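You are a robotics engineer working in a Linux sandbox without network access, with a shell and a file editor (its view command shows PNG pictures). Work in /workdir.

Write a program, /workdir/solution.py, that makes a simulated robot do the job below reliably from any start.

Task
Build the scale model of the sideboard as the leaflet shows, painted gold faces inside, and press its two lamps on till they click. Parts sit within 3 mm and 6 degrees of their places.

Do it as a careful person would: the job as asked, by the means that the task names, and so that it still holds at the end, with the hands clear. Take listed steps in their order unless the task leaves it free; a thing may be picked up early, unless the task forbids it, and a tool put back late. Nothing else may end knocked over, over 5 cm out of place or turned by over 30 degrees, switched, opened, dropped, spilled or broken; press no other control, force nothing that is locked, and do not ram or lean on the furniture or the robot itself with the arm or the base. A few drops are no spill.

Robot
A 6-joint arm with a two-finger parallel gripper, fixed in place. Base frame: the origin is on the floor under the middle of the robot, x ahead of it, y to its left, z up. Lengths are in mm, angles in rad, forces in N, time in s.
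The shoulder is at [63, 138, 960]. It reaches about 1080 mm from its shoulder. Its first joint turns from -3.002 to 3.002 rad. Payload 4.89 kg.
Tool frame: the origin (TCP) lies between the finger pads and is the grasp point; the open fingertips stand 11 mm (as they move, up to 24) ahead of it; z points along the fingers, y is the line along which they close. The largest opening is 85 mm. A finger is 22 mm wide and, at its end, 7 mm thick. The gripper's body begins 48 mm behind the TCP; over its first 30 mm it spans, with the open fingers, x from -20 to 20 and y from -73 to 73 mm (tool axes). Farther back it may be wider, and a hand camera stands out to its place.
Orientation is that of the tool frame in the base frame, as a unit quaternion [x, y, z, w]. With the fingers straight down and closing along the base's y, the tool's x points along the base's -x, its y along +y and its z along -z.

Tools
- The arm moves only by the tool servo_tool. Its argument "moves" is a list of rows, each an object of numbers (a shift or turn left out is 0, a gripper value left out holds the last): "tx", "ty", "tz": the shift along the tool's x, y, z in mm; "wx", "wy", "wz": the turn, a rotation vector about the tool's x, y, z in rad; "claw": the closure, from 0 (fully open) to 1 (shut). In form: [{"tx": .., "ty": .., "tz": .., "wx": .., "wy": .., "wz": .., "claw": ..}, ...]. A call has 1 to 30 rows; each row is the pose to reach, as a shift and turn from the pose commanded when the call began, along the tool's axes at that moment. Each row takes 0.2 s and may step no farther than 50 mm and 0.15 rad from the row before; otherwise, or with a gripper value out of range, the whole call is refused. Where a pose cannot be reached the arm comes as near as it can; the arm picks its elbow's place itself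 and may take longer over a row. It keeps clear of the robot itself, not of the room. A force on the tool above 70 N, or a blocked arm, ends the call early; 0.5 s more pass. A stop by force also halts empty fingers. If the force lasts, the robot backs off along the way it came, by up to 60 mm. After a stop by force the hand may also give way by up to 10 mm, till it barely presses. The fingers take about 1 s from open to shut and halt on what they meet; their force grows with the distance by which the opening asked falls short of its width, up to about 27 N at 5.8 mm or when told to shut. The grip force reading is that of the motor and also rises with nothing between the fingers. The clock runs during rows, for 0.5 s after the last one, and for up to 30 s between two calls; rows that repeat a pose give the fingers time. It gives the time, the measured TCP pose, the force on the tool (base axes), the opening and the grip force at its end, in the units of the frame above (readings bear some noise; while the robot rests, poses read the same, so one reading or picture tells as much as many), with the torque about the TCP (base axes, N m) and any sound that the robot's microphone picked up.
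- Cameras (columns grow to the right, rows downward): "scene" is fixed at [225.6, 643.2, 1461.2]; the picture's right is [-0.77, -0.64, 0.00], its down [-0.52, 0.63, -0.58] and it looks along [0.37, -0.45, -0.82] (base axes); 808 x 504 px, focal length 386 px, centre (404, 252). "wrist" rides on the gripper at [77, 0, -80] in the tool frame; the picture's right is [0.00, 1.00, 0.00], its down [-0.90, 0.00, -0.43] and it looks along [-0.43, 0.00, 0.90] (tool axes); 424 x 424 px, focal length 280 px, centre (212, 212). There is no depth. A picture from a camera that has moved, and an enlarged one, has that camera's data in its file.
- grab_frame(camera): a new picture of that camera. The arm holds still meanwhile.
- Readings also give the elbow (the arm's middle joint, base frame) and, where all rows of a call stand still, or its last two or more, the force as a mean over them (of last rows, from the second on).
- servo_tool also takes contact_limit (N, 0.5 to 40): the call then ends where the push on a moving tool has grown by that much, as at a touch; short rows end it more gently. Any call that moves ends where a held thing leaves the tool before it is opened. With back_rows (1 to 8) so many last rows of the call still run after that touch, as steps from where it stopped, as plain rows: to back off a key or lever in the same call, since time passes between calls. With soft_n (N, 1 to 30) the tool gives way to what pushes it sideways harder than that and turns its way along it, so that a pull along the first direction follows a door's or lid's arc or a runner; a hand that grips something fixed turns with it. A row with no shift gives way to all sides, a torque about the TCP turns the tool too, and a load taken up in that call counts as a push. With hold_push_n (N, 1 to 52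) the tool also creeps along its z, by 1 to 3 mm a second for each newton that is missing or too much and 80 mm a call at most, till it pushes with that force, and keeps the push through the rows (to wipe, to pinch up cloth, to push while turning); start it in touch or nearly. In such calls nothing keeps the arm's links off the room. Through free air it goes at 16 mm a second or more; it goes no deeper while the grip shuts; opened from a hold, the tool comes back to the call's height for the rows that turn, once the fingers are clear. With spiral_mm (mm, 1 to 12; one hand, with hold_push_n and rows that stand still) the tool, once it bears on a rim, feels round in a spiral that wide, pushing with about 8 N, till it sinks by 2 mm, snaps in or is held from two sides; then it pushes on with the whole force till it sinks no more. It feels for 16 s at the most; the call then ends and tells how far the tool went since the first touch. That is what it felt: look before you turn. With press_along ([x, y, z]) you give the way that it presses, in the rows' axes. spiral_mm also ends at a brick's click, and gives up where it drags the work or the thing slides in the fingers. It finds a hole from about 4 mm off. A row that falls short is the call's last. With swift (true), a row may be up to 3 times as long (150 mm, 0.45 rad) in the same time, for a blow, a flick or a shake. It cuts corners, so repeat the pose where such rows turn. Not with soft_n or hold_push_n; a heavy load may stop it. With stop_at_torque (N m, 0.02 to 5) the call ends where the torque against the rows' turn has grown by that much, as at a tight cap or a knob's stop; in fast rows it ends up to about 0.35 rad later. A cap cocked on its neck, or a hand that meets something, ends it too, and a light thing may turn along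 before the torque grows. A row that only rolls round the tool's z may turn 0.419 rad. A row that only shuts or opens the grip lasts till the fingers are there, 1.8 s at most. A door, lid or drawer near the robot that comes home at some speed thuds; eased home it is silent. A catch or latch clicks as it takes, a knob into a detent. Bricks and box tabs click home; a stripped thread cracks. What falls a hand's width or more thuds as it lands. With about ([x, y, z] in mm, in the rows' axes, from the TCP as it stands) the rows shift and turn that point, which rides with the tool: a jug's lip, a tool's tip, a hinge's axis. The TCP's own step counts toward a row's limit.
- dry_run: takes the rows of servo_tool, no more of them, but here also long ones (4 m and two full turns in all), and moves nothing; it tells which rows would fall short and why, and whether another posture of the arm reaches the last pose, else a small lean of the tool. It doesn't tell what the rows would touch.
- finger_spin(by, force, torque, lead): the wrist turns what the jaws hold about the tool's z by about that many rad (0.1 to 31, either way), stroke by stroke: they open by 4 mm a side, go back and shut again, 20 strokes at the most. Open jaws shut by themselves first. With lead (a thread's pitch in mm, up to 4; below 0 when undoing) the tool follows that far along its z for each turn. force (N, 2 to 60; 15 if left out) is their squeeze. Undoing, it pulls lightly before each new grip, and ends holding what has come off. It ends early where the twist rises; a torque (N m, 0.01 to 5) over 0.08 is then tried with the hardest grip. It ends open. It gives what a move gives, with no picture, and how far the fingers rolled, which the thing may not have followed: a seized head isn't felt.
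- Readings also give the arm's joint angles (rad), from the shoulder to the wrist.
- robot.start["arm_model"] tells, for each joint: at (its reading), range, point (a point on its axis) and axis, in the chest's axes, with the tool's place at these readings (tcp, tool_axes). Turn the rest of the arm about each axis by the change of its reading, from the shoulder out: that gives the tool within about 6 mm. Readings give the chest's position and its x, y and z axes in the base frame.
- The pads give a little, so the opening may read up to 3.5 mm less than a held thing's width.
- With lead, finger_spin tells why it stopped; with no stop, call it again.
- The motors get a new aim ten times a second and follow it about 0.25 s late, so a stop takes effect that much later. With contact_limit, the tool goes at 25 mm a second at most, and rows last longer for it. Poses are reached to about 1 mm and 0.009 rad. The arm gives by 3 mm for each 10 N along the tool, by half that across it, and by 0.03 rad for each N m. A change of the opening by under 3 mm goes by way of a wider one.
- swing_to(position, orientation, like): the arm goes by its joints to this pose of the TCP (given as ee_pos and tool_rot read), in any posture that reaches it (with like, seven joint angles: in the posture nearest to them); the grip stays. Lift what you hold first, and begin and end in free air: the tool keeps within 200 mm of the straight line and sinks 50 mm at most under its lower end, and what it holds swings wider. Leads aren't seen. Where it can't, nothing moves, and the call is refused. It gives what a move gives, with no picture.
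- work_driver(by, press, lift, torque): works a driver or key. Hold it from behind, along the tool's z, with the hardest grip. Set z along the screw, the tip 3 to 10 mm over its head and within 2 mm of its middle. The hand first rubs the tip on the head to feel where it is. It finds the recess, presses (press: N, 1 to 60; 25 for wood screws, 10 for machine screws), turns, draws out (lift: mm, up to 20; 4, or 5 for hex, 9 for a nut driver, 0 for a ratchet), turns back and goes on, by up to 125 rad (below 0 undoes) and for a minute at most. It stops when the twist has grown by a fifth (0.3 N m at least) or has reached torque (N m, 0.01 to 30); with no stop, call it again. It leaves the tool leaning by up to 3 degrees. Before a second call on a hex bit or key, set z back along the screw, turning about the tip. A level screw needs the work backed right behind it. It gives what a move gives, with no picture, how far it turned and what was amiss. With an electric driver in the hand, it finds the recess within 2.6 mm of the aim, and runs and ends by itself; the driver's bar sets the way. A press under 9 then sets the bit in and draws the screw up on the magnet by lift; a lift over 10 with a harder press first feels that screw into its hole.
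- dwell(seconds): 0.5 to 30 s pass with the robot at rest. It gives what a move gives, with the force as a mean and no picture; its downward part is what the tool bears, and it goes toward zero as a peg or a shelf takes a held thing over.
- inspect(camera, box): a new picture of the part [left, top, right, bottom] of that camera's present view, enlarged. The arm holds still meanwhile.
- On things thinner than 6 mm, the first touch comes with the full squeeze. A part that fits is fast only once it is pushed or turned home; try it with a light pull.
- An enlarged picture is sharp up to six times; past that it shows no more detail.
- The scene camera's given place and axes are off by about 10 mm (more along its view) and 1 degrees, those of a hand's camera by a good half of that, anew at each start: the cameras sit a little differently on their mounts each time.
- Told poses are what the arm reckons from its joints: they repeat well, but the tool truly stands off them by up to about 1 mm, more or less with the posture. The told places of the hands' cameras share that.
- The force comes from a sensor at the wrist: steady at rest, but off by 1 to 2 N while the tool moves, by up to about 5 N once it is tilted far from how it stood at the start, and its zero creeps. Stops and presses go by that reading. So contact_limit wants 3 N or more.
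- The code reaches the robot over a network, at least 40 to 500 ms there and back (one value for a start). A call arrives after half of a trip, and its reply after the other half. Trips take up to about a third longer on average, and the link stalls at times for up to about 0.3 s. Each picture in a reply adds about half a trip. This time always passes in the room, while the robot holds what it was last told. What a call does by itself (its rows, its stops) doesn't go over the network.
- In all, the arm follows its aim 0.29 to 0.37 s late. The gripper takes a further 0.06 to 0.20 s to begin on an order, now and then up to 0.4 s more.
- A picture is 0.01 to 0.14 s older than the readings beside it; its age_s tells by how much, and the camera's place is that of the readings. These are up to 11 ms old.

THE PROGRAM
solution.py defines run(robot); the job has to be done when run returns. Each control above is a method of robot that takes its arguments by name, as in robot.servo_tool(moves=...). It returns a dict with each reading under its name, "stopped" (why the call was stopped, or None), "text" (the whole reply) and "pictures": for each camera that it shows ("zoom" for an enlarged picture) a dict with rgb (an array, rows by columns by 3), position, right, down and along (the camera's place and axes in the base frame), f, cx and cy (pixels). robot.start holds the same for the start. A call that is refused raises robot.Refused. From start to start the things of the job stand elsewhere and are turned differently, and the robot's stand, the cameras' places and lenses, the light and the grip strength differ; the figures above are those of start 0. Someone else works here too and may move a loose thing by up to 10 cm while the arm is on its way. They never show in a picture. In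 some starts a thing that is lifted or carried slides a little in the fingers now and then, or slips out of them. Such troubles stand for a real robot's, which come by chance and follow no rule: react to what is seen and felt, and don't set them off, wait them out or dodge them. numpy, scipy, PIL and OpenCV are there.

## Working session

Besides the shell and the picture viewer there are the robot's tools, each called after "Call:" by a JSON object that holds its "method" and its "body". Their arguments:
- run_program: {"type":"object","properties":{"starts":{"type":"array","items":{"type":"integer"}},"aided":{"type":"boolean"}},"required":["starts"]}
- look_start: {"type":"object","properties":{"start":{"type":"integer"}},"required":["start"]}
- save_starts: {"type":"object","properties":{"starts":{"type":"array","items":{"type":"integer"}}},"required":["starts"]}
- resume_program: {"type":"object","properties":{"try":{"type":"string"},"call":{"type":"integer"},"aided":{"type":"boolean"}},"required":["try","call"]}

Start 0 reads:
t: 0.0
ee_pos: [547.0, 122.8, 1066.0]
tool_rot: [0.0, 1.0, -0.001, 0.001]
force: [0.0, 0.0, 0.0]
wrist_torque: [0.0, 0.0, 0.0]
width: 85.3
grip_force: 0.1
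joint angles: [-0.023, 0.0, 0.0, 1.77, 1.77, 1.573, -0.023]
elbow: [60.3, 7.0, 1385.1]
chest position: [0.0, -0.1, 959.8]
chest axes: [[1.0, 0.0, 0.0], [0.0, 1.0, 0.0], [0.0, 0.0, 1.0]]
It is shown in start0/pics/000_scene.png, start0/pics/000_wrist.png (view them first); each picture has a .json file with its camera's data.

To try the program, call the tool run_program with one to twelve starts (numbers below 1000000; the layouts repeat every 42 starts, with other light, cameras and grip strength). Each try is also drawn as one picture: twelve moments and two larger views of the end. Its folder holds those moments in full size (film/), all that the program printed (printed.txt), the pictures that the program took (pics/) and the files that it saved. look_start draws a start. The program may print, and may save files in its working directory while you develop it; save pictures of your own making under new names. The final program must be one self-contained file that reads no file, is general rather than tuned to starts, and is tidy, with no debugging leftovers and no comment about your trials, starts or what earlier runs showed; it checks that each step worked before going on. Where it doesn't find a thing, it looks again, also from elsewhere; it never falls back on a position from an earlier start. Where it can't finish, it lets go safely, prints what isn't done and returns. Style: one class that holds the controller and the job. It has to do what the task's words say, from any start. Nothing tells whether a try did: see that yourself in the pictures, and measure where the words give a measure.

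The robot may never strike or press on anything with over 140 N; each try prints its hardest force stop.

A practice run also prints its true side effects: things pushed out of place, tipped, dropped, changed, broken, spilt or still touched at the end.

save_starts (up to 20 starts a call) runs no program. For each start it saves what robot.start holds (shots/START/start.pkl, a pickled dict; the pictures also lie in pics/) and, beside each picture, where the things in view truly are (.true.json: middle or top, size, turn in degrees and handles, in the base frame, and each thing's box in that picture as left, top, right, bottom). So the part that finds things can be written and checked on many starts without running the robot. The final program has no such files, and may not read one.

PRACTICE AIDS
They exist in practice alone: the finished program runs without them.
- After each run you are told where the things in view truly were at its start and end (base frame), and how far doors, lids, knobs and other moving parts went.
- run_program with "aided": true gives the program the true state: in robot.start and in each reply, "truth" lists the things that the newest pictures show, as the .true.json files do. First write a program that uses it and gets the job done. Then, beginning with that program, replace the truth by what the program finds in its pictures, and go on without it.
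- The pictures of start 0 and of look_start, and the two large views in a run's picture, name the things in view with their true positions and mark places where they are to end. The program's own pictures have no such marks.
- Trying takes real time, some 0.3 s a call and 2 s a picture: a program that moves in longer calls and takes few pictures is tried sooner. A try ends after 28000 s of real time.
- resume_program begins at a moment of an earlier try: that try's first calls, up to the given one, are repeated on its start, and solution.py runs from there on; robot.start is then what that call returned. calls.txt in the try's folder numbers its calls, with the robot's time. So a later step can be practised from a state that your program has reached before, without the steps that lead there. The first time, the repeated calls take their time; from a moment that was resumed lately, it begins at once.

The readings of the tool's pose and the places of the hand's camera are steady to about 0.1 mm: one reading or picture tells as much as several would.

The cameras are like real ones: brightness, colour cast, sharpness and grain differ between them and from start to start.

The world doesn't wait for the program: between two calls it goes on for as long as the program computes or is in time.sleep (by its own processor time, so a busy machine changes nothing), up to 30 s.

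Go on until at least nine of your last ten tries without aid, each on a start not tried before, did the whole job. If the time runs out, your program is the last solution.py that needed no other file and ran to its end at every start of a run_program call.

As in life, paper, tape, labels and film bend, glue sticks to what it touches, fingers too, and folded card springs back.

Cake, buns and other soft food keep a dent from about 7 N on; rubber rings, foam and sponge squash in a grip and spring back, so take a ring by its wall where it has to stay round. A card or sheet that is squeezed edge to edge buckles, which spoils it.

```bash
cd /workdir; ls -laR . | head -50; cat start0/pics/*.json; nproc; free -g; python3 -c "import numpy, scipy, cv2, PIL; print(numpy.__version__, scipy.__version__, cv2.__version__, PIL.__version__)"
```

```text
.:
total 16
drwxr-xr-x  4 agent agent 4096 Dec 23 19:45 .
drwxr-xr-x 22 root  root  4096 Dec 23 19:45 ..
drwxr-xr-x  2 agent agent 4096 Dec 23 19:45 pics
drwxr-xr-x  3 agent agent 4096 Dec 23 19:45 start0

./pics:
total 8
drwxr-xr-x 2 agent agent 4096 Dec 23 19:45 .
drwxr-xr-x 4 agent agent 4096 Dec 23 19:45 ..

./start0:
total 12
drwxr-xr-x 3 agent agent 4096 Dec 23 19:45 .
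drwxr-xr-x 4 agent agent 4096 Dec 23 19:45 ..
drwxr-xr-x 2 agent agent 4096 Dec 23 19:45 pics

./start0/pics:
total 788
drwxr-xr-x 2 agent agent   4096 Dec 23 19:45 .
drwxr-xr-x 3 agent agent   4096 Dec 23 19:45 ..
-rw-r--r-- 1 agent agent    197 Jan  1  1970 000_scene.json
-rw-r--r-- 1 agent agent 549451 Jan  1  1970 000_scene.png
-rw-r--r-- 1 agent agent    195 Jan  1  1970 000_wrist.json
-rw-r--r-- 1 agent agent 236449 Jan  1  1970 000_wrist.png
{"position": [225.6, 643.2, 1461.2], "right": [-0.7711, -0.6367, 0.0], "down": [-0.5197, 0.6294, -0.5777], "along": [0.3678, -0.4454, -0.8163], "f": 385.8, "cx": 404.0, "cy": 252.0, "age_s": 0.028}{"position": [469.5, 122.4, 1145.4], "right": [-0.0017, 1.0, -0.0031], "down": [0.9018, 0.0028, 0.4321], "along": [0.4321, -0.0021, -0.9018], "f": 280.0, "cx": 212.0, "cy": 212.0, "age_s": 0.024}2
               total        used        free      shared  buff/cache   available
Mem:               3           0           3           0           0           3
Swap:              0           0           0
2.3.5 1.16.1 4.12.0 12.3.0
```

View /workdir/start0/pics/000_scene.png

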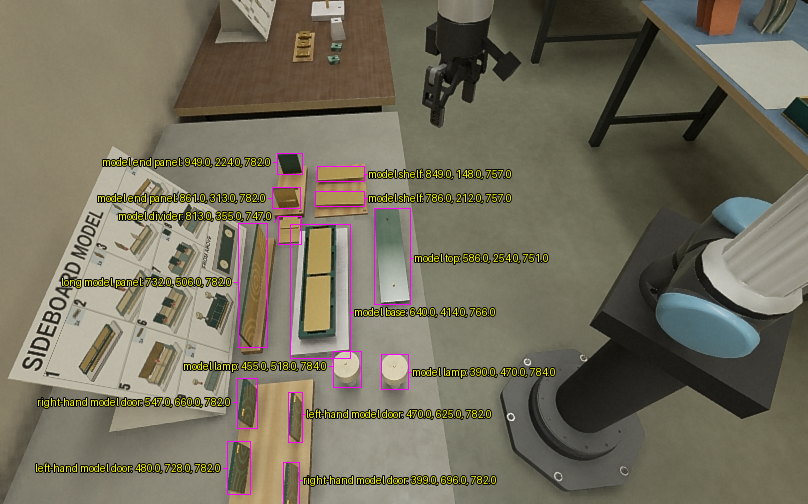

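View /workdir/start0/pics/000_wrist.png

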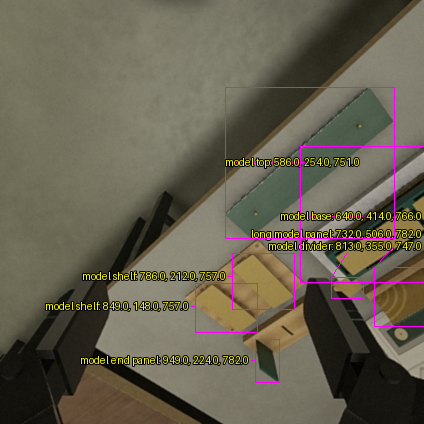

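Call:
{"method": "save_starts", "body": {"starts": [0,1,2,3,4,5,6,7,8,9,10,11,12,13,14,15,16,17,18,19]}}

```text
shots/0: start.pkl, pics/000_scene.true.json, pics/000_wrist.true.json
shots/1: start.pkl, pics/000_scene.true.json, pics/000_wrist.true.json
shots/2: start.pkl, pics/000_scene.true.json, pics/000_wrist.true.json
shots/3: start.pkl, pics/000_scene.true.json, pics/000_wrist.true.json
shots/4: start.pkl, pics/000_scene.true.json, pics/000_wrist.true.json
shots/5: start.pkl, pics/000_scene.true.json, pics/000_wrist.true.json
shots/6: start.pkl, pics/000_scene.true.json, pics/000_wrist.true.json
shots/7: start.pkl, pics/000_scene.true.json, pics/000_wrist.true.json
shots/8: start.pkl, pics/000_scene.true.json, pics/000_wrist.true.json
shots/9: start.pkl, pics/000_scene.true.json, pics/000_wrist.true.json
shots/10: start.pkl, pics/000_scene.true.json, pics/000_wrist.true.json
shots/11: start.pkl, pics/000_scene.true.json, pics/000_wrist.true.json
shots/12: start.pkl, pics/000_scene.true.json, pics/000_wrist.true.json
shots/13: start.pkl, pics/000_scene.true.json, pics/000_wrist.true.json
shots/14: start.pkl, pics/000_scene.true.json, pics/000_wrist.true.json
shots/15: start.pkl, pics/000_scene.true.json, pics/000_wrist.true.json
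shots/16: start.pkl, pics/000_scene.true.json, pics/000_wrist.true.json
shots/17: start.pkl, pics/000_scene.true.json, pics/000_wrist.true.json
shots/18: start.pkl, pics/000_scene.true.json, pics/000_wrist.true.json
shots/19: start.pkl, pics/000_scene.true.json, pics/000_wrist.true.json
```

Call:
{"method": "look_start", "body": {"start": 1}}

```text
t: 0.0
ee_pos: [169.2, 407.1, 1002.5]
tool_rot: [0.001, 1.0, 0.0, 0.001]
force: [0.0, 0.0, 0.0]
wrist_torque: [0.0, 0.0, 0.0]
width: 85.3
grip_force: 0.1
joint angles: [0.986, -0.162, 0.0, 2.084, 1.923, 1.571, 0.986]
elbow: [16.0, -53.0, 1379.0]
chest position: [0.1, -0.1, 960.0]
chest axes: [[1.0, 0.0, 0.0], [0.0, 1.0, 0.0], [0.0, 0.0, 1.0]]
pictures: runs/002_start1/pics/000_scene.png, runs/002_start1/pics/000_wrist.png
```

```bash
cd /workdir; ls shots/0 shots/0/pics; cat shots/0/pics/000_scene.true.json; echo; python3 -c "
import pickle
d=pickle.load(open('shots/0/start.pkl','rb'))
for k,v in d.items():
    if k!='pictures': print(k, v)
for c,p in d['pictures'].items():
    print(c,{k:(v if k!='rgb' else v.shape) for k,v in p.items()})
"
```

```text
shots/0:
pics
start.pkl

shots/0/pics:
000_scene.json
000_scene.png
000_scene.true.json
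000_wrist.json
000_wrist.png
000_wrist.true.json
{"time_s": 0.0, "things": [{"name": "model end panel", "centre": [861.0, 313.0, 782.0], "size": [49.0, 10.0, 72.0], "yaw": 45.0, "tilt": 0, "foot_top_z": [746.0, 818.0], "box": [272, 187, 300, 208]}, {"name": "model end panel", "centre": [949.0, 224.0, 782.0], "size": [49.0, 10.0, 72.0], "yaw": -135.0, "tilt": 0, "foot_top_z": [746.0, 818.0], "box": [277, 153, 302, 174]}, {"name": "model divider", "centre": [813.0, 355.0, 747.0], "size": [49.0, 15.0, 72.0], "yaw": -136.0, "tilt": 98, "foot_top_z": [735.0, 760.0], "box": [278, 216, 301, 244]}, {"name": "model shelf", "centre": [786.0, 212.0, 757.0], "size": [119.0, 45.0, 5.0], "yaw": 41.0, "tilt": 0, "foot_top_z": [755.0, 760.0], "box": [315, 191, 364, 206]}, {"name": "model shelf", "centre": [849.0, 148.0, 757.0], "size": [119.0, 45.0, 5.0], "yaw": 45.0, "tilt": 0, "foot_top_z": [755.0, 760.0], "box": [317, 166, 364, 181]}, {"name": "long model panel", "centre": [732.0, 506.0, 782.0], "size": [256.0, 5.0, 72.0], "yaw": -45.0, "tilt": 0, "foot_top_z": [746.0, 818.0], "box": [238, 223, 267, 347]}, {"name": "left-hand model door", "centre": [470.0, 625.0, 782.0], "size": [63.0, 7.0, 72.0], "yaw": -45.0, "tilt": 0, "foot_top_z": [746.0, 818.0], "box": [288, 392, 302, 442]}, {"name": "left-hand model door", "centre": [480.0, 728.0, 782.0], "size": [63.0, 7.0, 72.0], "yaw": -45.0, "tilt": 0, "foot_top_z": [746.0, 818.0], "box": [227, 441, 250, 494]}, {"name": "right-hand model door", "centre": [399.0, 696.0, 782.0], "size": [63.0, 7.0, 72.0], "yaw": -45.0, "tilt": 0, "foot_top_z": [746.0, 818.0], "box": [283, 462, 299, 504]}, {"name": "right-hand model door", "centre": [547.0, 660.0, 782.0], "size": [63.0, 7.0, 72.0], "yaw": -45.0, "tilt": 0, "foot_top_z": [746.0, 818.0], "box":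 [237, 378, 257, 428]}, {"name": "model top", "centre": [586.0, 254.0, 751.0], "size": [258.0, 60.0, 21.0], "yaw": -45.0, "tilt": 0, "foot_top_z": [740.0, 761.0], "box": [374, 208, 410, 304]}, {"name": "model lamp", "centre": [390.0, 470.0, 784.0], "size": [44.0, 44.0, 88.0], "yaw": 8.0, "tilt": 0, "foot_top_z": [740.0, 828.0], "box": [381, 354, 408, 389]}, {"name": "model lamp", "centre": [455.0, 518.0, 784.0], "size": [44.0, 44.0, 88.0], "yaw": 138.0, "tilt": 0, "foot_top_z": [740.0, 828.0], "box": [333, 351, 361, 387]}, {"name": "model base", "centre": [640.0, 414.0, 766.0], "size": [300.0, 110.0, 52.0], "yaw": -45.0, "tilt": 0, "foot_top_z": [740.0, 792.0], "box": [290, 224, 350, 358]}]}
stopped None
text t: 0.0
ee_pos: [547.0, 122.8, 1066.0]
tool_rot: [0.0, 1.0, -0.001, 0.001]
force: [0.0, 0.0, 0.0]
wrist_torque: [0.0, 0.0, 0.0]
width: 85.3
grip_force: 0.1
joint angles: [-0.023, 0.0, 0.0, 1.77, 1.77, 1.573, -0.023]
elbow: [60.3, 7.0, 1385.1]
chest position: [0.0, -0.1, 959.8]
chest axes: [[1.0, 0.0, 0.0], [0.0, 1.0, 0.0], [0.0, 0.0, 1.0]]
t 0.0
ee_pos [547.0, 122.8, 1066.0]
tool_rot [0.0, 1.0, -0.001, 0.001]
force [0.0, 0.0, 0.0]
wrist_torque [0.0, 0.0, 0.0]
width 85.3
grip_force 0.1
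joint angles [-0.023, 0.0, 0.0, 1.77, 1.77, 1.573, -0.023]
elbow [60.3, 7.0, 1385.1]
chest position [0.0, -0.1, 959.8]
chest axes [[1.0, 0.0, 0.0], [0.0, 1.0, 0.0], [0.0, 0.0, 1.0]]
arm_model {'at': [-0.02217, -0.00087, 0.0, 1.76976, 1.77011, 1.57237, -0.02304], 'range': [[-2.96706, 2.96706], [-1.65806, 1.95477], [0.0, 0.0], [0.03491, 2.86234], [-1.15192, 4.76475], [-2.96706, 2.96706], [-3.05433, 3.05433]], 'point': [[60.0, 0.0, 0.0], [63.1, 138.0, 0.0], [63.1, 138.0, 0.0], [59.8, 7.0, 425.0], [444.1, -1.5, 347.8], [446.9, 125.4, 347.8], [547.0, 123.0, 248.0]], 'axis': [[0.0, 0.0, 1.0], [0.0222, 0.9998, 0.0], [0.0, 0.0, 0.0], [0.0222, 0.9998, 0.0], [-0.0222, -0.9998, 0.0], [-0.9998, 0.0222, -0.0011], [0.0011, -0.0016, -1.0]], 'slides': [False, False, False, False, False, False, False], 'tcp': [547.1, 122.8, 105.9], 'tool_axes': [[-1.0, -0.0008, -0.0011], [-0.0008, 1.0, -0.0016], [0.0011, -0.0016, -1.0]]}
scene {'position': array([ 225.6,  643.2, 1461.2]), 'right': array([-0.7711, -0.6367,  0.    ]), 'down': array([-0.5197,  0.6294, -0.5777]), 'along': array([ 0.3678, -0.4454, -0.8163]), 'f': 385.8, 'cx': 404.0, 'cy': 252.0, 'age_s': 0.028, 'rgb': (504, 808, 3)}
wrist {'position': array([ 469.5,  122.4, 1145.4]), 'right': array([-0.0017,  1.    , -0.0031]), 'down': array([0.9018, 0.0028, 0.4321]), 'along': array([ 0.4321, -0.0021, -0.9018]), 'f': 280.0, 'cx': 212.0, 'cy': 212.0, 'age_s': 0.024, 'rgb': (424, 424, 3)}
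```

View /workdir/runs/002_start1/pics/000_scene.png

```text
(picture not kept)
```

```bash
cd /workdir; cat > solution.py <<'EOF'
import numpy as np
def run(robot):
    for box in ([0,140,250,440],[90,140,240,290],[0,280,150,430],[50,210,200,360],[100,280,250,430],[230,140,420,330],[270,210,400,370],[210,340,420,504]):
        r=robot.inspect(camera='scene',box=box)
        print(r['text'], r['pictures']['zoom']['rgb'].shape)
EOF
python3 - <<'EOF'
import json,glob
for s in range(20):
    d=json.load(open(f'/workdir/shots/{s}/pics/000_scene.true.json'))
    print('start',s, json.load(open(f'/workdir/shots/{s}/pics/000_scene.json')))
    for t in d['things']:
        print('   ',t['name'],t['centre'],t['size'],t['yaw'],t['tilt'],t['foot_top_z'])
    if s>3: break
EOF
```

```text
start 0 {'position': [225.6, 643.2, 1461.2], 'right': [-0.7711, -0.6367, 0.0], 'down': [-0.5197, 0.6294, -0.5777], 'along': [0.3678, -0.4454, -0.8163], 'f': 385.8, 'cx': 404.0, 'cy': 252.0, 'age_s': 0.028}
    model end panel [861.0, 313.0, 782.0] [49.0, 10.0, 72.0] 45.0 0 [746.0, 818.0]
    model end panel [949.0, 224.0, 782.0] [49.0, 10.0, 72.0] -135.0 0 [746.0, 818.0]
    model divider [813.0, 355.0, 747.0] [49.0, 15.0, 72.0] -136.0 98 [735.0, 760.0]
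    model shelf [786.0, 212.0, 757.0] [119.0, 45.0, 5.0] 41.0 0 [755.0, 760.0]
    model shelf [849.0, 148.0, 757.0] [119.0, 45.0, 5.0] 45.0 0 [755.0, 760.0]
    long model panel [732.0, 506.0, 782.0] [256.0, 5.0, 72.0] -45.0 0 [746.0, 818.0]
    left-hand model door [470.0, 625.0, 782.0] [63.0, 7.0, 72.0] -45.0 0 [746.0, 818.0]
    left-hand model door [480.0, 728.0, 782.0] [63.0, 7.0, 72.0] -45.0 0 [746.0, 818.0]
    right-hand model door [399.0, 696.0, 782.0] [63.0, 7.0, 72.0] -45.0 0 [746.0, 818.0]
    right-hand model door [547.0, 660.0, 782.0] [63.0, 7.0, 72.0] -45.0 0 [746.0, 818.0]
    model top [586.0, 254.0, 751.0] [258.0, 60.0, 21.0] -45.0 0 [740.0, 761.0]
    model lamp [390.0, 470.0, 784.0] [44.0, 44.0, 88.0] 8.0 0 [740.0, 828.0]
    model lamp [455.0, 518.0, 784.0] [44.0, 44.0, 88.0] 138.0 0 [740.0, 828.0]
    model base [640.0, 414.0, 766.0] [300.0, 110.0, 52.0] -45.0 0 [740.0, 792.0]
start 1 {'position': [224.1, 642.8, 1300.8], 'right': [-0.8689, -0.495, 0.0], 'down': [-0.4142, 0.727, -0.5477], 'along': [0.2711, -0.4759, -0.8367], 'f': 413.9, 'cx': 404.0, 'cy': 252.0, 'age_s': 0.043}
    model end panel [861.0, 242.0, 782.0] [49.0, 10.0, 72.0] 45.0 0 [746.0, 818.0]
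    model end panel [949.0, 154.0, 782.0] [49.0, 10.0, 72.0] -135.0 0 [746.0, 818.0]
    model divider [678.0, 70.0, 747.0] [49.0, 15.0, 72.0] 27.0 98 [735.0, 760.0]
    model shelf [789.0, 138.0, 757.0] [119.0, 45.0, 5.0] 45.0 0 [755.0, 760.0]
    model shelf [858.0, 79.0, 757.0] [119.0, 45.0, 5.0] 45.0 0 [755.0, 760.0]
    long model panel [732.0, 435.0, 782.0] [256.0, 5.0, 72.0] -45.0 0 [746.0, 818.0]
    left-hand model door [470.0, 554.0, 782.0] [63.0, 7.0, 72.0] -45.0 0 [746.0, 818.0]
    left-hand model door [480.0, 657.0, 782.0] [63.0, 7.0, 72.0] -45.0 0 [746.0, 818.0]
    right-hand model door [399.0, 625.0, 782.0] [63.0, 7.0, 72.0] -45.0 0 [746.0, 818.0]
    right-hand model door [547.0, 590.0, 782.0] [63.0, 7.0, 72.0] -45.0 0 [746.0, 818.0]
    model top [548.0, 218.0, 751.0] [258.0, 60.0, 21.0] -39.0 0 [740.0, 761.0]
    model lamp [544.0, 659.0, 784.0] [44.0, 44.0, 88.0] -84.0 0 [740.0, 828.0]
    model lamp [342.0, 587.0, 784.0] [44.0, 44.0, 88.0] -67.0 0 [740.0, 828.0]
start 2 {'position': [395.8, 496.6, 1459.4], 'right': [-0.6301, 0.7765, 0.0], 'down': [0.7258, 0.589, -0.3554], 'along': [-0.276, -0.2239, -0.9347], 'f': 286.0, 'cx': 404.0, 'cy': 252.0, 'age_s': 0.103}
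    model end panel [755.0, 278.0, 782.0] [49.0, 10.0, 72.0] 45.0 0 [746.0, 818.0]
    model end panel [843.0, 189.0, 782.0] [49.0, 10.0, 72.0] -135.0 0 [746.0, 818.0]
    model divider [707.0, 301.0, 758.0] [49.0, 15.0, 72.0] 36.0 90 [751.0, 766.0]
    model shelf [680.0, 181.0, 757.0] [119.0, 45.0, 5.0] 45.0 0 [755.0, 760.0]
    model shelf [743.0, 112.0, 757.0] [119.0, 45.0, 5.0] 48.0 0 [755.0, 760.0]
    long model panel [626.0, 470.0, 782.0] [256.0, 5.0, 72.0] -45.0 0 [746.0, 818.0]
    left-hand model door [363.0, 590.0, 782.0] [63.0, 7.0, 72.0] -45.0 0 [746.0, 818.0]
    left-hand model door [374.0, 692.0, 782.0] [63.0, 7.0, 72.0] -45.0 0 [746.0, 818.0]
    right-hand model door [293.0, 660.0, 782.0] [63.0, 7.0, 72.0] -45.0 0 [746.0, 818.0]
    right-hand model door [441.0, 625.0, 782.0] [63.0, 7.0, 72.0] -45.0 0 [746.0, 818.0]
    model top [400.0, 296.0, 751.0] [258.0, 60.0, 21.0] -47.0 0 [740.0, 761.0]
    model lamp [349.0, 526.0, 784.0] [44.0, 44.0, 88.0] 90.0 0 [740.0, 828.0]
    model lamp [543.0, 625.0, 784.0] [44.0, 44.0, 88.0] -67.0 0 [740.0, 828.0]
start 3 {'position': [408.3, -490.0, 1305.7], 'right': [0.7689, -0.6393, 0.0], 'down': [-0.3313, -0.3985, -0.8552], 'along': [0.5468, 0.6576, -0.5183], 'f': 337.3, 'cx': 404.0, 'cy': 252.0, 'age_s': 0.052}
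    model end panel [790.0, 242.0, 782.0] [49.0, 10.0, 72.0] 45.0 0 [746.0, 818.0]
    model end panel [879.0, 154.0, 782.0] [49.0, 10.0, 72.0] -135.0 0 [746.0, 818.0]
    model divider [895.0, 305.0, 747.0] [49.0, 15.0, 72.0] 29.0 98 [735.0, 760.0]
    model shelf [712.0, 146.0, 757.0] [119.0, 45.0, 5.0] 43.0 0 [755.0, 760.0]
    model shelf [778.0, 78.0, 757.0] [119.0, 45.0, 5.0] 45.0 0 [755.0, 760.0]
    long model panel [661.0, 435.0, 782.0] [256.0, 5.0, 72.0] -45.0 0 [746.0, 818.0]
    left-hand model door [399.0, 554.0, 782.0] [63.0, 7.0, 72.0] -45.0 0 [746.0, 818.0]
    left-hand model door [409.0, 657.0, 782.0] [63.0, 7.0, 72.0] -45.0 0 [746.0, 818.0]
    right-hand model door [328.0, 625.0, 782.0] [63.0, 7.0, 72.0] -45.0 0 [746.0, 818.0]
    right-hand model door [477.0, 590.0, 782.0] [63.0, 7.0, 72.0] -45.0 0 [746.0, 818.0]
    model top [451.0, 234.0, 751.0] [258.0, 60.0, 21.0] -43.0 0 [740.0, 761.0]
    model lamp [313.0, 446.0, 784.0] [44.0, 44.0, 88.0] 40.0 0 [740.0, 828.0]
    model lamp [523.0, 612.0, 784.0] [44.0, 44.0, 88.0] 176.0 0 [740.0, 828.0]
    model base [569.0, 343.0, 766.0] [300.0, 110.0, 52.0] -45.0 0 [740.0, 792.0]
start 4 {'position': [399.1, 497.0, 1458.7], 'right': [-0.9632, 0.2687, 0.0], 'down': [0.2632, 0.9434, -0.2021], 'along': [-0.0543, -0.1946, -0.9794], 'f': 344.2, 'cx': 404.0, 'cy': 252.0, 'age_s': 0.027}
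    model end panel [826.0, 278.0, 782.0] [49.0, 10.0, 72.0] 45.0 0 [746.0, 818.0]
    model end panel [914.0, 189.0, 782.0] [49.0, 10.0, 72.0] -135.0 0 [746.0, 818.0]
    model divider [750.0, 510.0, 747.0] [49.0, 15.0, 72.0] 145.0 98 [735.0, 760.0]
    model shelf [750.0, 171.0, 757.0] [119.0, 45.0, 5.0] 39.0 0 [755.0, 760.0]
    model shelf [813.0, 113.0, 757.0] [119.0, 45.0, 5.0] 45.0 0 [755.0, 760.0]
    long model panel [697.0, 470.0, 782.0] [256.0, 5.0, 72.0] -45.0 0 [746.0, 818.0]
    left-hand model door [434.0, 590.0, 782.0] [63.0, 7.0, 72.0] -45.0 0 [746.0, 818.0]
    left-hand model door [445.0, 692.0, 782.0] [63.0, 7.0, 72.0] -45.0 0 [746.0, 818.0]
    right-hand model door [363.0, 660.0, 782.0] [63.0, 7.0, 72.0] -45.0 0 [746.0, 818.0]
    right-hand model door [512.0, 625.0, 782.0] [63.0, 7.0, 72.0] -45.0 0 [746.0, 818.0]
    model top [473.0, 326.0, 751.0] [258.0, 60.0, 21.0] -42.0 0 [740.0, 761.0]
    model lamp [305.0, 475.0, 784.0] [44.0, 44.0, 88.0] -12.0 0 [740.0, 828.0]
    model lamp [213.0, 614.0, 784.0] [44.0, 44.0, 88.0] 118.0 0 [740.0, 828.0]
```

Call:
{"method": "run_program", "body": {"starts": [0]}}

```text
start 0: the program ran to its end; ended at 5 s after 8 calls; force stops 0; side effects: none; picture: runs/003_start0/film.png
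truly, at the start (base frame, mm): model end panel middle [861.0, 313.0, 782.0], turned 45.0 degrees; model end panel middle [949.0, 224.0, 782.0], turned -135.0 degrees; model divider middle [813.0, 355.0, 747.0], turned -136.0 degrees; model shelf middle [786.0, 212.0, 757.0], turned 41.0 degrees; model shelf middle [849.0, 148.0, 757.0], turned 45.0 degrees; long model panel middle [732.0, 506.0, 782.0], turned -45.0 degrees; left-hand model door middle [470.0, 625.0, 782.0], turned -45.0 degrees; left-hand model door middle [480.0, 728.0, 782.0], turned -45.0 degrees; right-hand model door middle [399.0, 696.0, 782.0], turned -45.0 degrees; right-hand model door middle [547.0, 660.0, 782.0], turned -45.0 degrees; model top middle [586.0, 254.0, 751.0], turned -45.0 degrees; model lamp middle [390.0, 470.0, 784.0], turned 8.0 degrees; model lamp middle [455.0, 518.0, 784.0], turned 138.0 degrees; model base middle [640.0, 414.0, 766.0], turned -45.0 degrees
truly, at the end (base frame, mm): model end panel middle [861.0, 313.0, 782.0], turned 45.0 degrees; model end panel middle [949.0, 224.0, 782.0], turned -135.0 degrees; model divider middle [813.0, 355.0, 747.0], turned -136.0 degrees; model shelf middle [786.0, 212.0, 757.0], turned 41.0 degrees; model shelf middle [849.0, 148.0, 757.0], turned 45.0 degrees; long model panel middle [732.0, 506.0, 782.0], turned -45.0 degrees; left-hand model door middle [470.0, 625.0, 782.0], turned -45.0 degrees; left-hand model door middle [480.0, 728.0, 782.0], turned -45.0 degrees; right-hand model door middle [399.0, 696.0, 782.0], turned -45.0 degrees; right-hand model door middle [547.0, 660.0, 782.0], turned -45.0 degrees; model top middle [586.0, 254.0, 751.0], turned -45.0 degrees; model lamp middle [390.0, 470.0,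 784.0], turned 8.0 degrees; model lamp middle [455.0, 518.0, 784.0], turned 138.0 degrees; model base middle [640.0, 414.0, 766.0], turned -45.0 degrees
1.68 times; it has an f, cx and cy of its own (504, 808, 3)
3.36 times; it has an f, cx and cy of its own (504, 808, 3)
3.36 times; it has an f, cx and cy of its own (504, 808, 3)
3.36 times; it has an f, cx and cy of its own (504, 808, 3)
3.36 times; it has an f, cx and cy of its own (504, 808, 3)
2.65 times; it has an f, cx and cy of its own (504, 808, 3)
3.15 times; it has an f, cx and cy of its own (504, 808, 3)
3.07 times; it has an f, cx and cy of its own (504, 808, 3)
```

```bash
cd /workdir; ls -R runs/003_start0; cat runs/003_start0/calls.txt; cat runs/003_start0/pics/*zoom*.json | head -c 1000
```

```text
runs/003_start0:
calls.txt
film
film.png
pics
printed.txt
solution.py

runs/003_start0/film:
00_0s.png
01_0s.png
02_0s.png
03_0s.png
04_0s.png
05_0s.png
06_5s.png
07_5s.png
08_5s.png
09_5s.png
10_5s.png
11_5s.png

runs/003_start0/pics:
000_scene.json
000_scene.png
000_wrist.json
000_wrist.png
001_zoom.json
001_zoom.png
002_zoom.json
002_zoom.png
003_zoom.json
003_zoom.png
004_zoom.json
004_zoom.png
005_zoom.json
005_zoom.png
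006_zoom.json
006_zoom.png
007_zoom.json
007_zoom.png
008_zoom.json
008_zoom.png
1 0.2 s inspect
2 0.8 s inspect
3 1.4 s inspect
4 2.0 s inspect
5 2.5 s inspect
6 3.1 s inspect
7 3.7 s inspect
8 4.3 s inspect
{"position": [225.6, 643.2, 1461.2], "right": [-0.7711, -0.6367, 0.0], "down": [-0.5197, 0.6294, -0.5777], "along": [0.3678, -0.4454, -0.8163], "f": 648.1, "cx": 678.7, "cy": 188.2, "age_s": 0.038}{"position": [225.6, 643.2, 1461.2], "right": [-0.7711, -0.6367, 0.0], "down": [-0.5197, 0.6294, -0.5777], "along": [0.3678, -0.4454, -0.8163], "f": 1296.2, "cx": 1207.0, "cy": 376.3, "age_s": 0.017}{"position": [225.6, 643.2, 1461.2], "right": [-0.7711, -0.6367, 0.0], "down": [-0.5197, 0.6294, -0.5777], "along": [0.3678, -0.4454, -0.8163], "f": 1296.2, "cx": 1357.4, "cy": -94.1, "age_s": 0.04}{"position": [225.6, 643.2, 1461.2], "right": [-0.7711, -0.6367, 0.0], "down": [-0.5197, 0.6294, -0.5777], "along": [0.3678, -0.4454, -0.8163], "f": 1296.2, "cx": 1341.4, "cy": 141.1, "age_s": 0.019}{"position": [225.6, 643.2, 1461.2], "right": [-0.7711, -0.6367, 0.0], "down": [-0.5197, 0.6294, -0.5777], "along": [0.3678, -0.4454, -0.8163], "f": 1296.2, "cx": 1173.4, "cy": -94.1, "age_s": 0.042}{"positi
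```

View /workdir/runs/003_start0/pics/001_zoom.png

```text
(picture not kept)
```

View /workdir/runs/003_start0/film.png

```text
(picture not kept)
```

View /workdir/runs/003_start0/pics/006_zoom.png

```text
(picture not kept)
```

```bash
cd /workdir; python3 - <<'EOF'
import json,glob,pickle
import numpy as np
np.set_printoptions(precision=0,suppress=True)
for s in range(20):
    d=json.load(open(f'/workdir/shots/{s}/pics/000_scene.true.json'))['things']
    d2=json.load(open(f'/workdir/shots/{s}/pics/000_wrist.true.json'))['things']
    for t in d2:
        if not any(t['centre']==q['centre'] for q in d): d.append(t)
    st=pickle.load(open(f'shots/{s}/start.pkl','rb'))
    sc=st['pictures']['scene']
    lp=[t for t in d if t['name']=='long model panel']
    b=[t for t in d if t['name']=='model base']
    print('start',s,'ee',st['ee_pos'],st['tool_rot'],'chest',st['chest position'],'cam',sc['position'],sc['f'],st['pictures']['wrist']['f'],'n',len(d), 'base',[(t['centre'],t['yaw']) for t in b])
    if not lp: continue
    lp=lp[0]; a=np.radians(lp['yaw']); U=np.array([np.cos(a),np.sin(a)]); V=np.array([-np.sin(a),np.cos(a)])
    o=np.array(lp['centre'][:2])-130*V
    out=[]
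    for t in d:
        p=np.array(t['centre'][:2])-o
        out.append(f"{t['name'].replace('model','').replace(' ','')[:5]}({p@U:.0f},{p@V:.0f},{t['centre'][2]:.0f},{(t['yaw']-lp['yaw']+180)%360-180:.0f}{','+str(t['tilt']) if t['tilt'] else ''})")
    print('    yaw',lp['yaw'],o,' '.join(out))
EOF
```

```text
start 0 ee [547.0, 122.8, 1066.0] [0.0, 1.0, -0.001, 0.001] chest [0.0, -0.1, 959.8] cam [ 226.  643. 1461.] 385.8 280.0 n 14 base [([640.0, 414.0, 766.0], -45.0)]
    yaw -45.0 [640. 414.] endpa(228,85,782,90) endpa(353,84,782,-90) divid(164,81,747,-91,98) shelf(246,-40,757,86) shelf(336,-40,757,90) longp(-0,130,782,0) left-(-269,29,782,0) left-(-335,109,782,0) right(-370,29,782,0) right(-240,108,782,0) top(75,-151,751,0) lamp(-216,-137,784,53) lamp(-204,-57,784,-177) base(-0,-0,766,0)
start 1 ee [169.2, 407.1, 1002.5] [0.001, 1.0, 0.0, 0.001] chest [0.1, -0.1, 960.0] cam [ 224.  643. 1301.] 413.9 280.0 n 13 base []
    yaw -45.0 [640. 343.] endpa(228,85,782,90) endpa(352,85,782,-90) divid(220,-166,747,72,98) shelf(250,-40,757,90) shelf(341,-33,757,90) longp(-0,130,782,0) left-(-269,29,782,0) left-(-335,109,782,0) right(-370,29,782,0) right(-240,109,782,0) top(23,-154,751,6) lamp(-291,155,784,-39) lamp(-383,-38,784,-22)
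start 2 ee [179.0, 531.3, 1095.6] [0.0, 1.0, 0.0, 0.0] chest [-0.1, 0.1, 959.9] cam [ 396.  497. 1459.] 286.0 280.0 n 13 base []
    yaw -45.0 [534. 378.] endpa(227,85,782,90) endpa(352,85,782,-90) divid(177,68,758,81,90) shelf(243,-36,757,90) shelf(336,-40,757,93) longp(-0,130,782,0) left-(-271,29,782,0) left-(-335,109,782,0) right(-370,29,782,0) right(-240,109,782,0) top(-37,-153,751,-2) lamp(-235,-26,784,135) lamp(-168,181,784,-22)
start 3 ee [420.8, 332.5, 1009.6] [0.0, 1.0, 0.0, 0.0] chest [0.1, -0.1, 960.0] cam [ 408. -490. 1306.] 337.3 280.0 n 14 base [([569.0, 343.0, 766.0], -45.0)]
    yaw -45.0 [569. 343.] endpa(228,85,782,90) endpa(353,85,782,-90) divid(257,204,747,74,98) shelf(240,-38,757,88) shelf(335,-40,757,90) longp(-0,130,782,0) left-(-269,29,782,0) left-(-335,109,782,0) right(-370,29,782,0) right(-240,109,782,0) top(-6,-161,751,2) lamp(-254,-108,784,85) lamp(-223,158,784,-139) base(-0,-0,766,0)
start 4 ee [216.4, 509.3, 1027.1] [0.0, 1.0, 0.001, 0.001] chest [-0.2, -0.1, 960.0] cam [ 399.  497. 1459.] 344.2 280.0 n 13 base []
    yaw -45.0 [605. 378.] endpa(227,85,782,90) endpa(352,85,782,-90) divid(9,196,747,-170,98) shelf(249,-44,757,84) shelf(334,-40,757,90) longp(-0,130,782,0) left-(-271,29,782,0) left-(-335,109,782,0) right(-371,28,782,0) right(-240,109,782,0) top(-57,-130,751,3) lamp(-281,-144,784,33) lamp(-444,-110,784,163)
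start 5 ee [93.8, 589.0, 1001.5] [0.0, 1.0, 0.0, 0.0] chest [0.1, 0.0, 959.9] cam [ 220.  646. 1299.] 344.4 280.0 n 13 base []
    yaw -45.0 [534. 378.] endpa(227,85,782,90) endpa(352,85,782,-90) divid(408,23,748,-116,88) shelf(245,-40,757,90) shelf(334,-40,757,90) longp(-0,130,782,0) left-(-271,29,782,0) left-(-335,109,782,0) right(-370,29,782,0) right(-240,109,782,0) top(35,-140,751,5) lamp(-419,161,784,154) lamp(-293,-46,784,-157)
start 6 ee [437.3, 469.5, 1089.9] [0.0, 1.0, 0.0, 0.0] chest [-0.0, 0.0, 960.0] cam [ 402.  644. 1300.] 284.1 280.0 n 14 base [([640.0, 484.0, 766.0], -45.0)]
    yaw -45.0 [640. 484.] endpa(227,85,782,90) endpa(352,85,782,-90) divid(163,-143,747,171,98) shelf(238,-39,757,89) shelf(335,-40,757,90) longp(-0,130,782,0) left-(-270,30,782,0) left-(-335,109,782,0) right(-371,30,782,0) right(-240,109,782,0) top(-35,-122,751,8) lamp(-296,-118,784,94) lamp(-259,164,784,147) base(-0,-0,766,0)
start 7 ee [362.8, 236.0, 1084.7] [0.0, 1.0, 0.0, 0.002] chest [0.2, -0.0, 960.0] cam [ 226.  647. 1460.] 335.3 280.0 n 14 base [([499.0, 484.0, 766.0], -45.0)]
    yaw -45.0 [498. 484.] endpa(227,85,782,90) endpa(353,85,782,-90) divid(211,155,747,102,98) shelf(246,-45,757,89) shelf(332,-35,757,95) longp(0,130,782,0) left-(-270,30,782,0) left-(-334,109,782,0) right(-371,30,782,0) right(-240,109,782,0) top(38,-133,751,-10) lamp(-203,-125,784,40) lamp(-389,-86,784,-121) base(1,1,766,0)
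start 8 ee [161.0, 452.8, 1089.0] [0.0, 1.0, 0.0, 0.0] chest [0.0, -0.1, 959.8] cam [  60. -492. 1305.] 316.0 280.0 n 13 base []
    yaw -45.0 [498. 484.] endpa(227,85,782,90) endpa(353,85,782,-90) divid(412,48,747,-50,98) shelf(245,-40,757,90) shelf(335,-40,757,90) longp(0,130,782,0) left-(-270,30,782,0) left-(-334,109,782,0) right(-371,30,782,0) right(-240,109,782,0) top(-64,-132,751,-11) lamp(-260,283,784,34) lamp(-352,-127,784,63)
start 9 ee [521.1, 184.3, 1080.1] [0.0, 1.0, 0.0, 0.0] chest [0.1, -0.1, 960.1] cam [ 229.  501. 1461.] 322.8 280.0 n 14 base [([605.0, 237.0, 766.0], -45.0)]
    yaw -45.0 [605. 237.] endpa(228,85,782,90) endpa(352,85,782,-90) divid(260,-142,747,-55,98) shelf(245,-40,757,90) shelf(334,-40,757,90) longp(-0,130,782,0) left-(-270,28,782,0) left-(-335,109,782,0) right(-371,28,782,0) right(-240,109,782,0) top(-13,-126,751,-5) lamp(-322,-91,784,-128) lamp(-271,313,784,159) base(-0,-0,766,0)
start 10 ee [518.2, 213.5, 1001.5] [0.0, 1.0, 0.0, 0.0] chest [0.2, 0.1, 960.1] cam [  60.  654. 1463.] 270.5 280.0 n 14 base [([569.0, 484.0, 766.0], -45.0)]
    yaw -45.0 [569. 484.] endpa(227,85,782,90) endpa(353,85,782,-90) divid(267,161,747,169,98) shelf(245,-40,757,90) shelf(330,-36,757,95) longp(-0,130,782,0) left-(-270,30,782,0) left-(-335,109,782,0) right(-371,30,782,0) right(-240,109,782,0) top(36,-144,751,-170) lamp(-315,-161,784,-63) lamp(-149,-125,784,3) base(-0,-0,766,0)
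start 11 ee [288.9, 406.7, 992.4] [-0.001, 1.0, -0.001, 0.0] chest [0.0, -0.1, 960.0] cam [ 399.  645. 1459.] 307.3 280.0 n 13 base []
    yaw -45.0 [675. 449.] endpa(228,85,782,90) endpa(353,85,782,-90) divid(245,-173,747,133,98) shelf(245,-40,757,90) shelf(335,-40,757,90) longp(-0,130,782,0) left-(-269,29,782,0) left-(-335,109,782,0) right(-370,29,782,0) right(-240,109,782,0) top(-53,-132,751,16) lamp(-416,-53,784,-144) lamp(-390,163,784,77)
start 12 ee [612.9, 49.8, 1062.3] [0.0, 1.0, 0.0, 0.0] chest [0.1, -0.0, 960.0] cam [  62.  653. 1304.] 270.2 280.0 n 13 base []
    yaw -45.0 [605. 520.] endpa(228,85,782,90) endpa(352,85,782,-90) divid(415,-22,748,-126,88) shelf(245,-40,757,90) shelf(334,-40,757,90) longp(-0,130,782,0) left-(-270,28,782,0) left-(-335,109,782,0) right(-371,28,782,0) right(-240,108,782,0) top(-30,-142,751,-16) lamp(-195,198,784,98) lamp(-378,-161,784,23)
start 13 ee [253.8, 354.7, 1003.8] [-0.001, 1.0, 0.0, 0.0] chest [-0.0, 0.0, 960.0] cam [  58.  642. 1303.] 317.3 280.0 n 14 base [([605.0, 449.0, 766.0], -45.0)]
    yaw -45.0 [605. 449.] endpa(228,85,782,90) endpa(352,85,782,-90) divid(188,-21,751,12,96) shelf(245,-40,757,90) shelf(335,-43,757,89) longp(-0,130,782,0) left-(-270,28,782,0) left-(-335,109,782,0) right(-371,28,782,0) right(-240,109,782,0) top(29,-144,751,-171) lamp(-165,-101,784,101) lamp(-187,184,784,-80) base(-0,-0,766,0)
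start 14 ee [523.9, 201.5, 1002.6] [0.0, 1.0, 0.0, 0.0] chest [0.0, 0.0, 960.0] cam [ 224. -486. 1312.] 315.1 280.0 n 14 base [([675.0, 449.0, 766.0], -45.0)]
    yaw -45.0 [675. 449.] endpa(228,85,782,90) endpa(353,85,782,-90) divid(409,88,747,-171,98) shelf(250,-39,757,91) shelf(335,-40,757,90) longp(-0,130,782,0) left-(-269,29,782,0) left-(-335,109,782,0) right(-370,29,782,0) right(-240,109,782,0) top(1,-135,751,173) lamp(-465,-13,784,-176) lamp(-270,-164,784,97) base(-0,-0,766,0)
start 15 ee [81.4, 449.5, 1007.9] [0.0, 1.0, 0.0, 0.001] chest [0.0, -0.0, 959.8] cam [  58.  498. 1461.] 352.4 280.0 n 13 base []
    yaw -45.0 [534. 449.] endpa(228,85,782,90) endpa(352,85,782,-90) divid(368,-139,748,135,88) shelf(252,-46,757,92) shelf(337,-45,757,93) longp(-0,130,782,0) left-(-270,28,782,0) left-(-335,109,782,0) right(-370,29,782,0) right(-240,109,782,0) top(-108,-111,751,-4) lamp(-341,246,784,-108) lamp(-341,-149,784,140)
start 16 ee [381.1, 450.0, 1040.7] [0.0, 1.0, 0.001, 0.0] chest [-0.0, -0.1, 960.0] cam [ 400.  502. 1458.] 406.4 280.0 n 14 base [([534.0, 520.0, 766.0], -45.0)]
    yaw -45.0 [534. 520.] endpa(228,85,782,90) endpa(352,85,782,-90) divid(34,83,758,24,90) shelf(245,-40,757,90) shelf(335,-43,757,85) longp(-0,130,782,0) left-(-270,28,782,0) left-(-335,109,782,0) right(-370,29,782,0) right(-240,108,782,0) top(31,-122,751,-6) lamp(-162,-113,784,-167) lamp(-395,178,784,-126) base(-0,-0,766,0)
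start 17 ee [245.3, 491.4, 1014.3] [0.0, 1.0, 0.0, 0.0] chest [-0.2, 0.0, 960.1] cam [ 404.  499. 1459.] 303.3 280.0 n 13 base []
    yaw -45.0 [640. 343.] endpa(228,85,782,90) endpa(352,85,782,-90) divid(421,-83,747,77,98) shelf(246,-34,757,89) shelf(332,-42,757,95) longp(-0,130,782,0) left-(-269,29,782,0) left-(-335,109,782,0) right(-370,29,782,0) right(-240,109,782,0) top(-13,-113,751,5) lamp(-284,210,784,116) lamp(-226,-105,784,-47)
start 18 ee [76.9, 461.0, 994.2] [0.0, 1.0, 0.0, 0.0] chest [-0.1, 0.0, 960.0] cam [ 400.  498. 1459.] 270.2 280.0 n 13 base []
    yaw -45.0 [605. 520.] endpa(228,85,782,90) endpa(352,85,782,-90) divid(-9,179,747,-78,98) shelf(245,-40,757,90) shelf(334,-40,757,90) longp(-0,130,782,0) left-(-270,28,782,0) left-(-335,109,782,0) right(-371,28,782,0) right(-240,108,782,0) top(37,-131,751,12) lamp(-191,-105,784,-45) lamp(-427,105,784,-56)
start 19 ee [547.3, 120.8, 1022.4] [0.0, 1.0, 0.0, 0.0] chest [-0.0, -0.0, 960.1] cam [ 400. -638. 1304.] 321.4 280.0 n 14 base [([569.0, 414.0, 766.0], -45.0)]
    yaw -45.0 [569. 414.] endpa(228,85,782,90) endpa(354,85,782,-90) divid(170,171,747,-116,98) shelf(245,-40,757,90) shelf(342,-46,757,89) longp(-0,130,782,0) left-(-269,29,782,0) left-(-335,109,782,0) right(-370,29,782,0) right(-239,109,782,0) top(-73,-139,751,160) lamp(-293,-131,784,-29) lamp(-315,-21,784,74) base(-0,-0,766,0)
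```

```bash
cd /workdir; mkdir -p dev; cat > dev/ctl.py <<'EOF'
import numpy as np
from scipy.spatial.transform import Rotation as Rot
def unit(v):
    v=np.asarray(v,float); return v/np.linalg.norm(v)
class Ctl:
    def __init__(s,robot):
        s.robot=robot; s.take(robot.start)
    def take(s,r):
        if 'ee_pos' in r:
            s.r=r; s.p=np.array(r['ee_pos'],float); s.R=Rot.from_quat(r['tool_rot']).as_matrix()
        return r
    def go(s,p,R=None,claw=None,step=40,**kw):
        R=s.R if R is None else R
        d=s.R.T@(np.asarray(p,float)-s.p); w=Rot.from_matrix(s.R.T@R).as_rotvec()
        n=int(max(1,np.ceil(np.linalg.norm(d)/step),np.ceil(np.linalg.norm(w)/0.14)))
        n=min(n,30)
        rows=[]
        for i in range(1,n+1):
            a=i/n
            row=dict(zip(('tx','ty','tz','wx','wy','wz'),map(float,np.r_[d*a,w*a])))
            if claw is not None: row['claw']=claw
            rows.append(row)
        return s.take(s.robot.servo_tool(moves=rows,**kw))
    def cam_pose(s,target,along,down,dist):
        # tool pose that puts the wrist camera at dist from target
        a=unit(along); dn=unit(np.asarray(down,float)-a*np.dot(down,a)); rt=np.cross(dn,a)
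        C=np.c_[rt,dn,a]
        Ct=np.c_[[0,1,0],unit([-0.9018,0,-0.4321]),unit([-0.4321,0,0.9018])]
        R=C@Ct.T
        p=np.asarray(target,float)-a*dist-R@np.array([77,0,-80.])
        return p,R
U=unit([1,-1,0]); V=unit([1,1,0]); Z=np.array([0,0,1.])
EOF
python3 - <<'EOF'
import numpy as np, json
c=json.load(open('/workdir/start0/pics/000_scene.json'))
def bp(u,v,z):
    d=np.array(c['along'])+np.array(c['right'])*(u-c['cx'])/c['f']+np.array(c['down'])*(v-c['cy'])/c['f']
    p=np.array(c['position']); return p+d*(z-p[2])/d[2]
U=np.array([1,-1,0])/2**.5;V=np.array([1,1,0])/2**.5;O=np.array([640,414,740])
for n,(u,v,z) in dict(br=(246,230,740),bl=(225,415,740),back=(110,431,740),tl=(8,378,1020),tr=(112,147,1020),tl2=(8,378,1060),tr2=(112,147,1060),edge1=(393,112,740),edge2=(455,500,740),far=(175,125,740)).items():
    p=bp(u,v,z)-O; print(n,round(p@U),round(p@V),p[2])
EOF
```

```text
br 153 190 0.0
bl -268 168 0.0
back -275 361 0.0
tl -276 305 280.0
tr 126 323 280.0
tl2 -293 265 320.0
tr2 73 281 320.0
edge1 582 -196 0.0
edge2 -431 -214 0.0
far 580 457 0.0
```

```bash
cd /workdir; cat > dev/e1.py <<'EOF'
def run(robot):
    c=Ctl(robot)
    O=np.array([640,414,740.])
    def W(u,v,z): return O+U*u+V*v+Z*z
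    n=unit(V*0.9-Z*0.43)
    tgt=W(-60,245,135)
    p,R=c.cam_pose(tgt-Z*60,unit(n-Z*0.25),-Z,400)
    print(p,R)
    r=c.go(p,R); print(r['text'], r['pictures'].keys())
    r=robot.grab_frame(camera='wrist'); print(r['text'])
    pic=r['pictures']['wrist']
    for j in range(3):
        for i in range(4):
            P=W(-268+52+105*i,190+110*(0.72-0.29*j),270*(0.72-0.29*j))
            d=P-pic['position']; x=pic['cx']+pic['f']*(d@pic['right'])/(d@pic['along']); y=pic['cy']+pic['f']*(d@pic['down'])/(d@pic['along'])
            b=[int(x-52),int(y-52),int(x+52),int(y+52)]
            print(b)
            try: robot.inspect(camera='wrist',box=b)
            except robot.Refused as e: print(e)
EOF
cat dev/ctl.py dev/e1.py > solution.py
```

```text
(no output)
```

Call:
{"method": "run_program", "body": {"starts": [0]}}

```text
start 0: the program ran to its end; ended at 12 s after 14 calls; force stops 0; side effects: none; picture: runs/004_start0/film.png
truly, at the start (base frame, mm): model end panel middle [861.0, 313.0, 782.0], turned 45.0 degrees; model end panel middle [949.0, 224.0, 782.0], turned -135.0 degrees; model divider middle [813.0, 355.0, 747.0], turned -136.0 degrees; model shelf middle [786.0, 212.0, 757.0], turned 41.0 degrees; model shelf middle [849.0, 148.0, 757.0], turned 45.0 degrees; long model panel middle [732.0, 506.0, 782.0], turned -45.0 degrees; left-hand model door middle [470.0, 625.0, 782.0], turned -45.0 degrees; left-hand model door middle [480.0, 728.0, 782.0], turned -45.0 degrees; right-hand model door middle [399.0, 696.0, 782.0], turned -45.0 degrees; right-hand model door middle [547.0, 660.0, 782.0], turned -45.0 degrees; model top middle [586.0, 254.0, 751.0], turned -45.0 degrees; model lamp middle [390.0, 470.0, 784.0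], turned 8.0 degrees; model lamp middle [455.0, 518.0, 784.0], turned 138.0 degrees; model base middle [640.0, 414.0, 766.0], turned -45.0 degrees
truly, at the end (base frame, mm): model end panel middle [861.0, 313.0, 782.0], turned 45.0 degrees; model end panel middle [949.0, 224.0, 782.0], turned -135.0 degrees; model divider middle [813.0, 355.0, 747.0], turned -136.0 degrees; model shelf middle [786.0, 212.0, 757.0], turned 41.0 degrees; model shelf middle [849.0, 148.0, 757.0], turned 45.0 degrees; long model panel middle [732.0, 506.0, 782.0], turned -45.0 degrees; left-hand model door middle [470.0, 625.0, 782.0], turned -45.0 degrees; left-hand model door middle [480.0, 728.0, 782.0], turned -45.0 degrees; right-hand model door middle [399.0, 696.0, 782.0], turned -45.0 degrees; right-hand model door middle [547.0, 660.0, 782.0], turned -45.0 degrees; model top middle [586.0, 254.0, 751.0], turned -45.0 degrees; model lamp middle [390.0, 470.0, 784.0], turned 8.0 degrees; model lamp middle [455.0, 518.0, 784.0], turned 138.0 degrees; model base middle [640.0, 414.0, 766.0], turned -45.0 degrees; leaflet middle [804.0, 630.0, 873.0], turned -42.0 degrees
[589.70597664 448.55879038 964.64526946] [[ 0.14031712  0.70710678  0.69304481]
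 [ 0.14031712 -0.70710678  0.69304481]
 [ 0.98011337  0.         -0.19843837]]
t: 4.7
ee_pos: [589.4, 448.7, 964.8]
tool_rot: [0.716, 0.298, 0.582, -0.244]
force: [-2.7, 1.8, -3.5]
wrist_torque: [0.31, -0.52, -0.36]
width: 85.3
grip_force: 0.1
joint angles: [0.36, 0.709, 0.0, 2.07, 4.124, 1.148, 3.051]
elbow: [315.9, 104.1, 1282.8]
joints allow a turn about the tool's z of: [0.0, -6.109]
chest position: [0.0, -0.0, 959.8]
chest axes: [[1.0, 0.0001, 0.0], [-0.0001, 1.0, 0.0], [0.0, 0.0, 1.0]] dict_keys([])
taken
[35, 70, 139, 174]
[120, 70, 224, 174]
[205, 70, 309, 174]
[289, 70, 393, 174]
[43, 137, 147, 241]
[122, 137, 226, 241]
[202, 137, 306, 241]
[282, 138, 386, 242]
[49, 197, 153, 301]
[124, 197, 228, 301]
[199, 197, 303, 301]
[275, 197, 379, 301]
```

```bash
cd /workdir; cat > dev/mont.py <<'EOF'
import sys,cv2,numpy as np
def mont(files,cols,out,scale=1.0):
    ims=[cv2.imread(f) if isinstance(f,str) else f for f in files]
    ims=[cv2.resize(i,None,fx=scale,fy=scale,interpolation=cv2.INTER_AREA if scale<1 else cv2.INTER_CUBIC) for i in ims]
    h=max(i.shape[0] for i in ims); w=max(i.shape[1] for i in ims)
    rows=(len(ims)+cols-1)//cols
    M=np.zeros((rows*h,cols*w,3),np.uint8)
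    for k,i in enumerate(ims):
        M[k//cols*h:k//cols*h+i.shape[0],k%cols*w:k%cols*w+i.shape[1]]=i
    cv2.imwrite(out,M)
if __name__=='__main__':
    mont(sys.argv[4:],int(sys.argv[2]),sys.argv[1],float(sys.argv[3]))
EOF
ls runs/004_start0/pics/*.png; python3 dev/mont.py /tmp/m.png 4 1 runs/004_start0/pics/*zoom.png
```

```text
runs/004_start0/pics/000_scene.png
runs/004_start0/pics/000_wrist.png
runs/004_start0/pics/002_wrist.png
runs/004_start0/pics/004_zoom.png
runs/004_start0/pics/005_zoom.png
runs/004_start0/pics/006_zoom.png
runs/004_start0/pics/007_zoom.png
runs/004_start0/pics/008_zoom.png
runs/004_start0/pics/009_zoom.png
runs/004_start0/pics/010_zoom.png
runs/004_start0/pics/011_zoom.png
runs/004_start0/pics/012_zoom.png
runs/004_start0/pics/014_zoom.png
runs/004_start0/pics/015_zoom.png
runs/004_start0/pics/016_zoom.png
```

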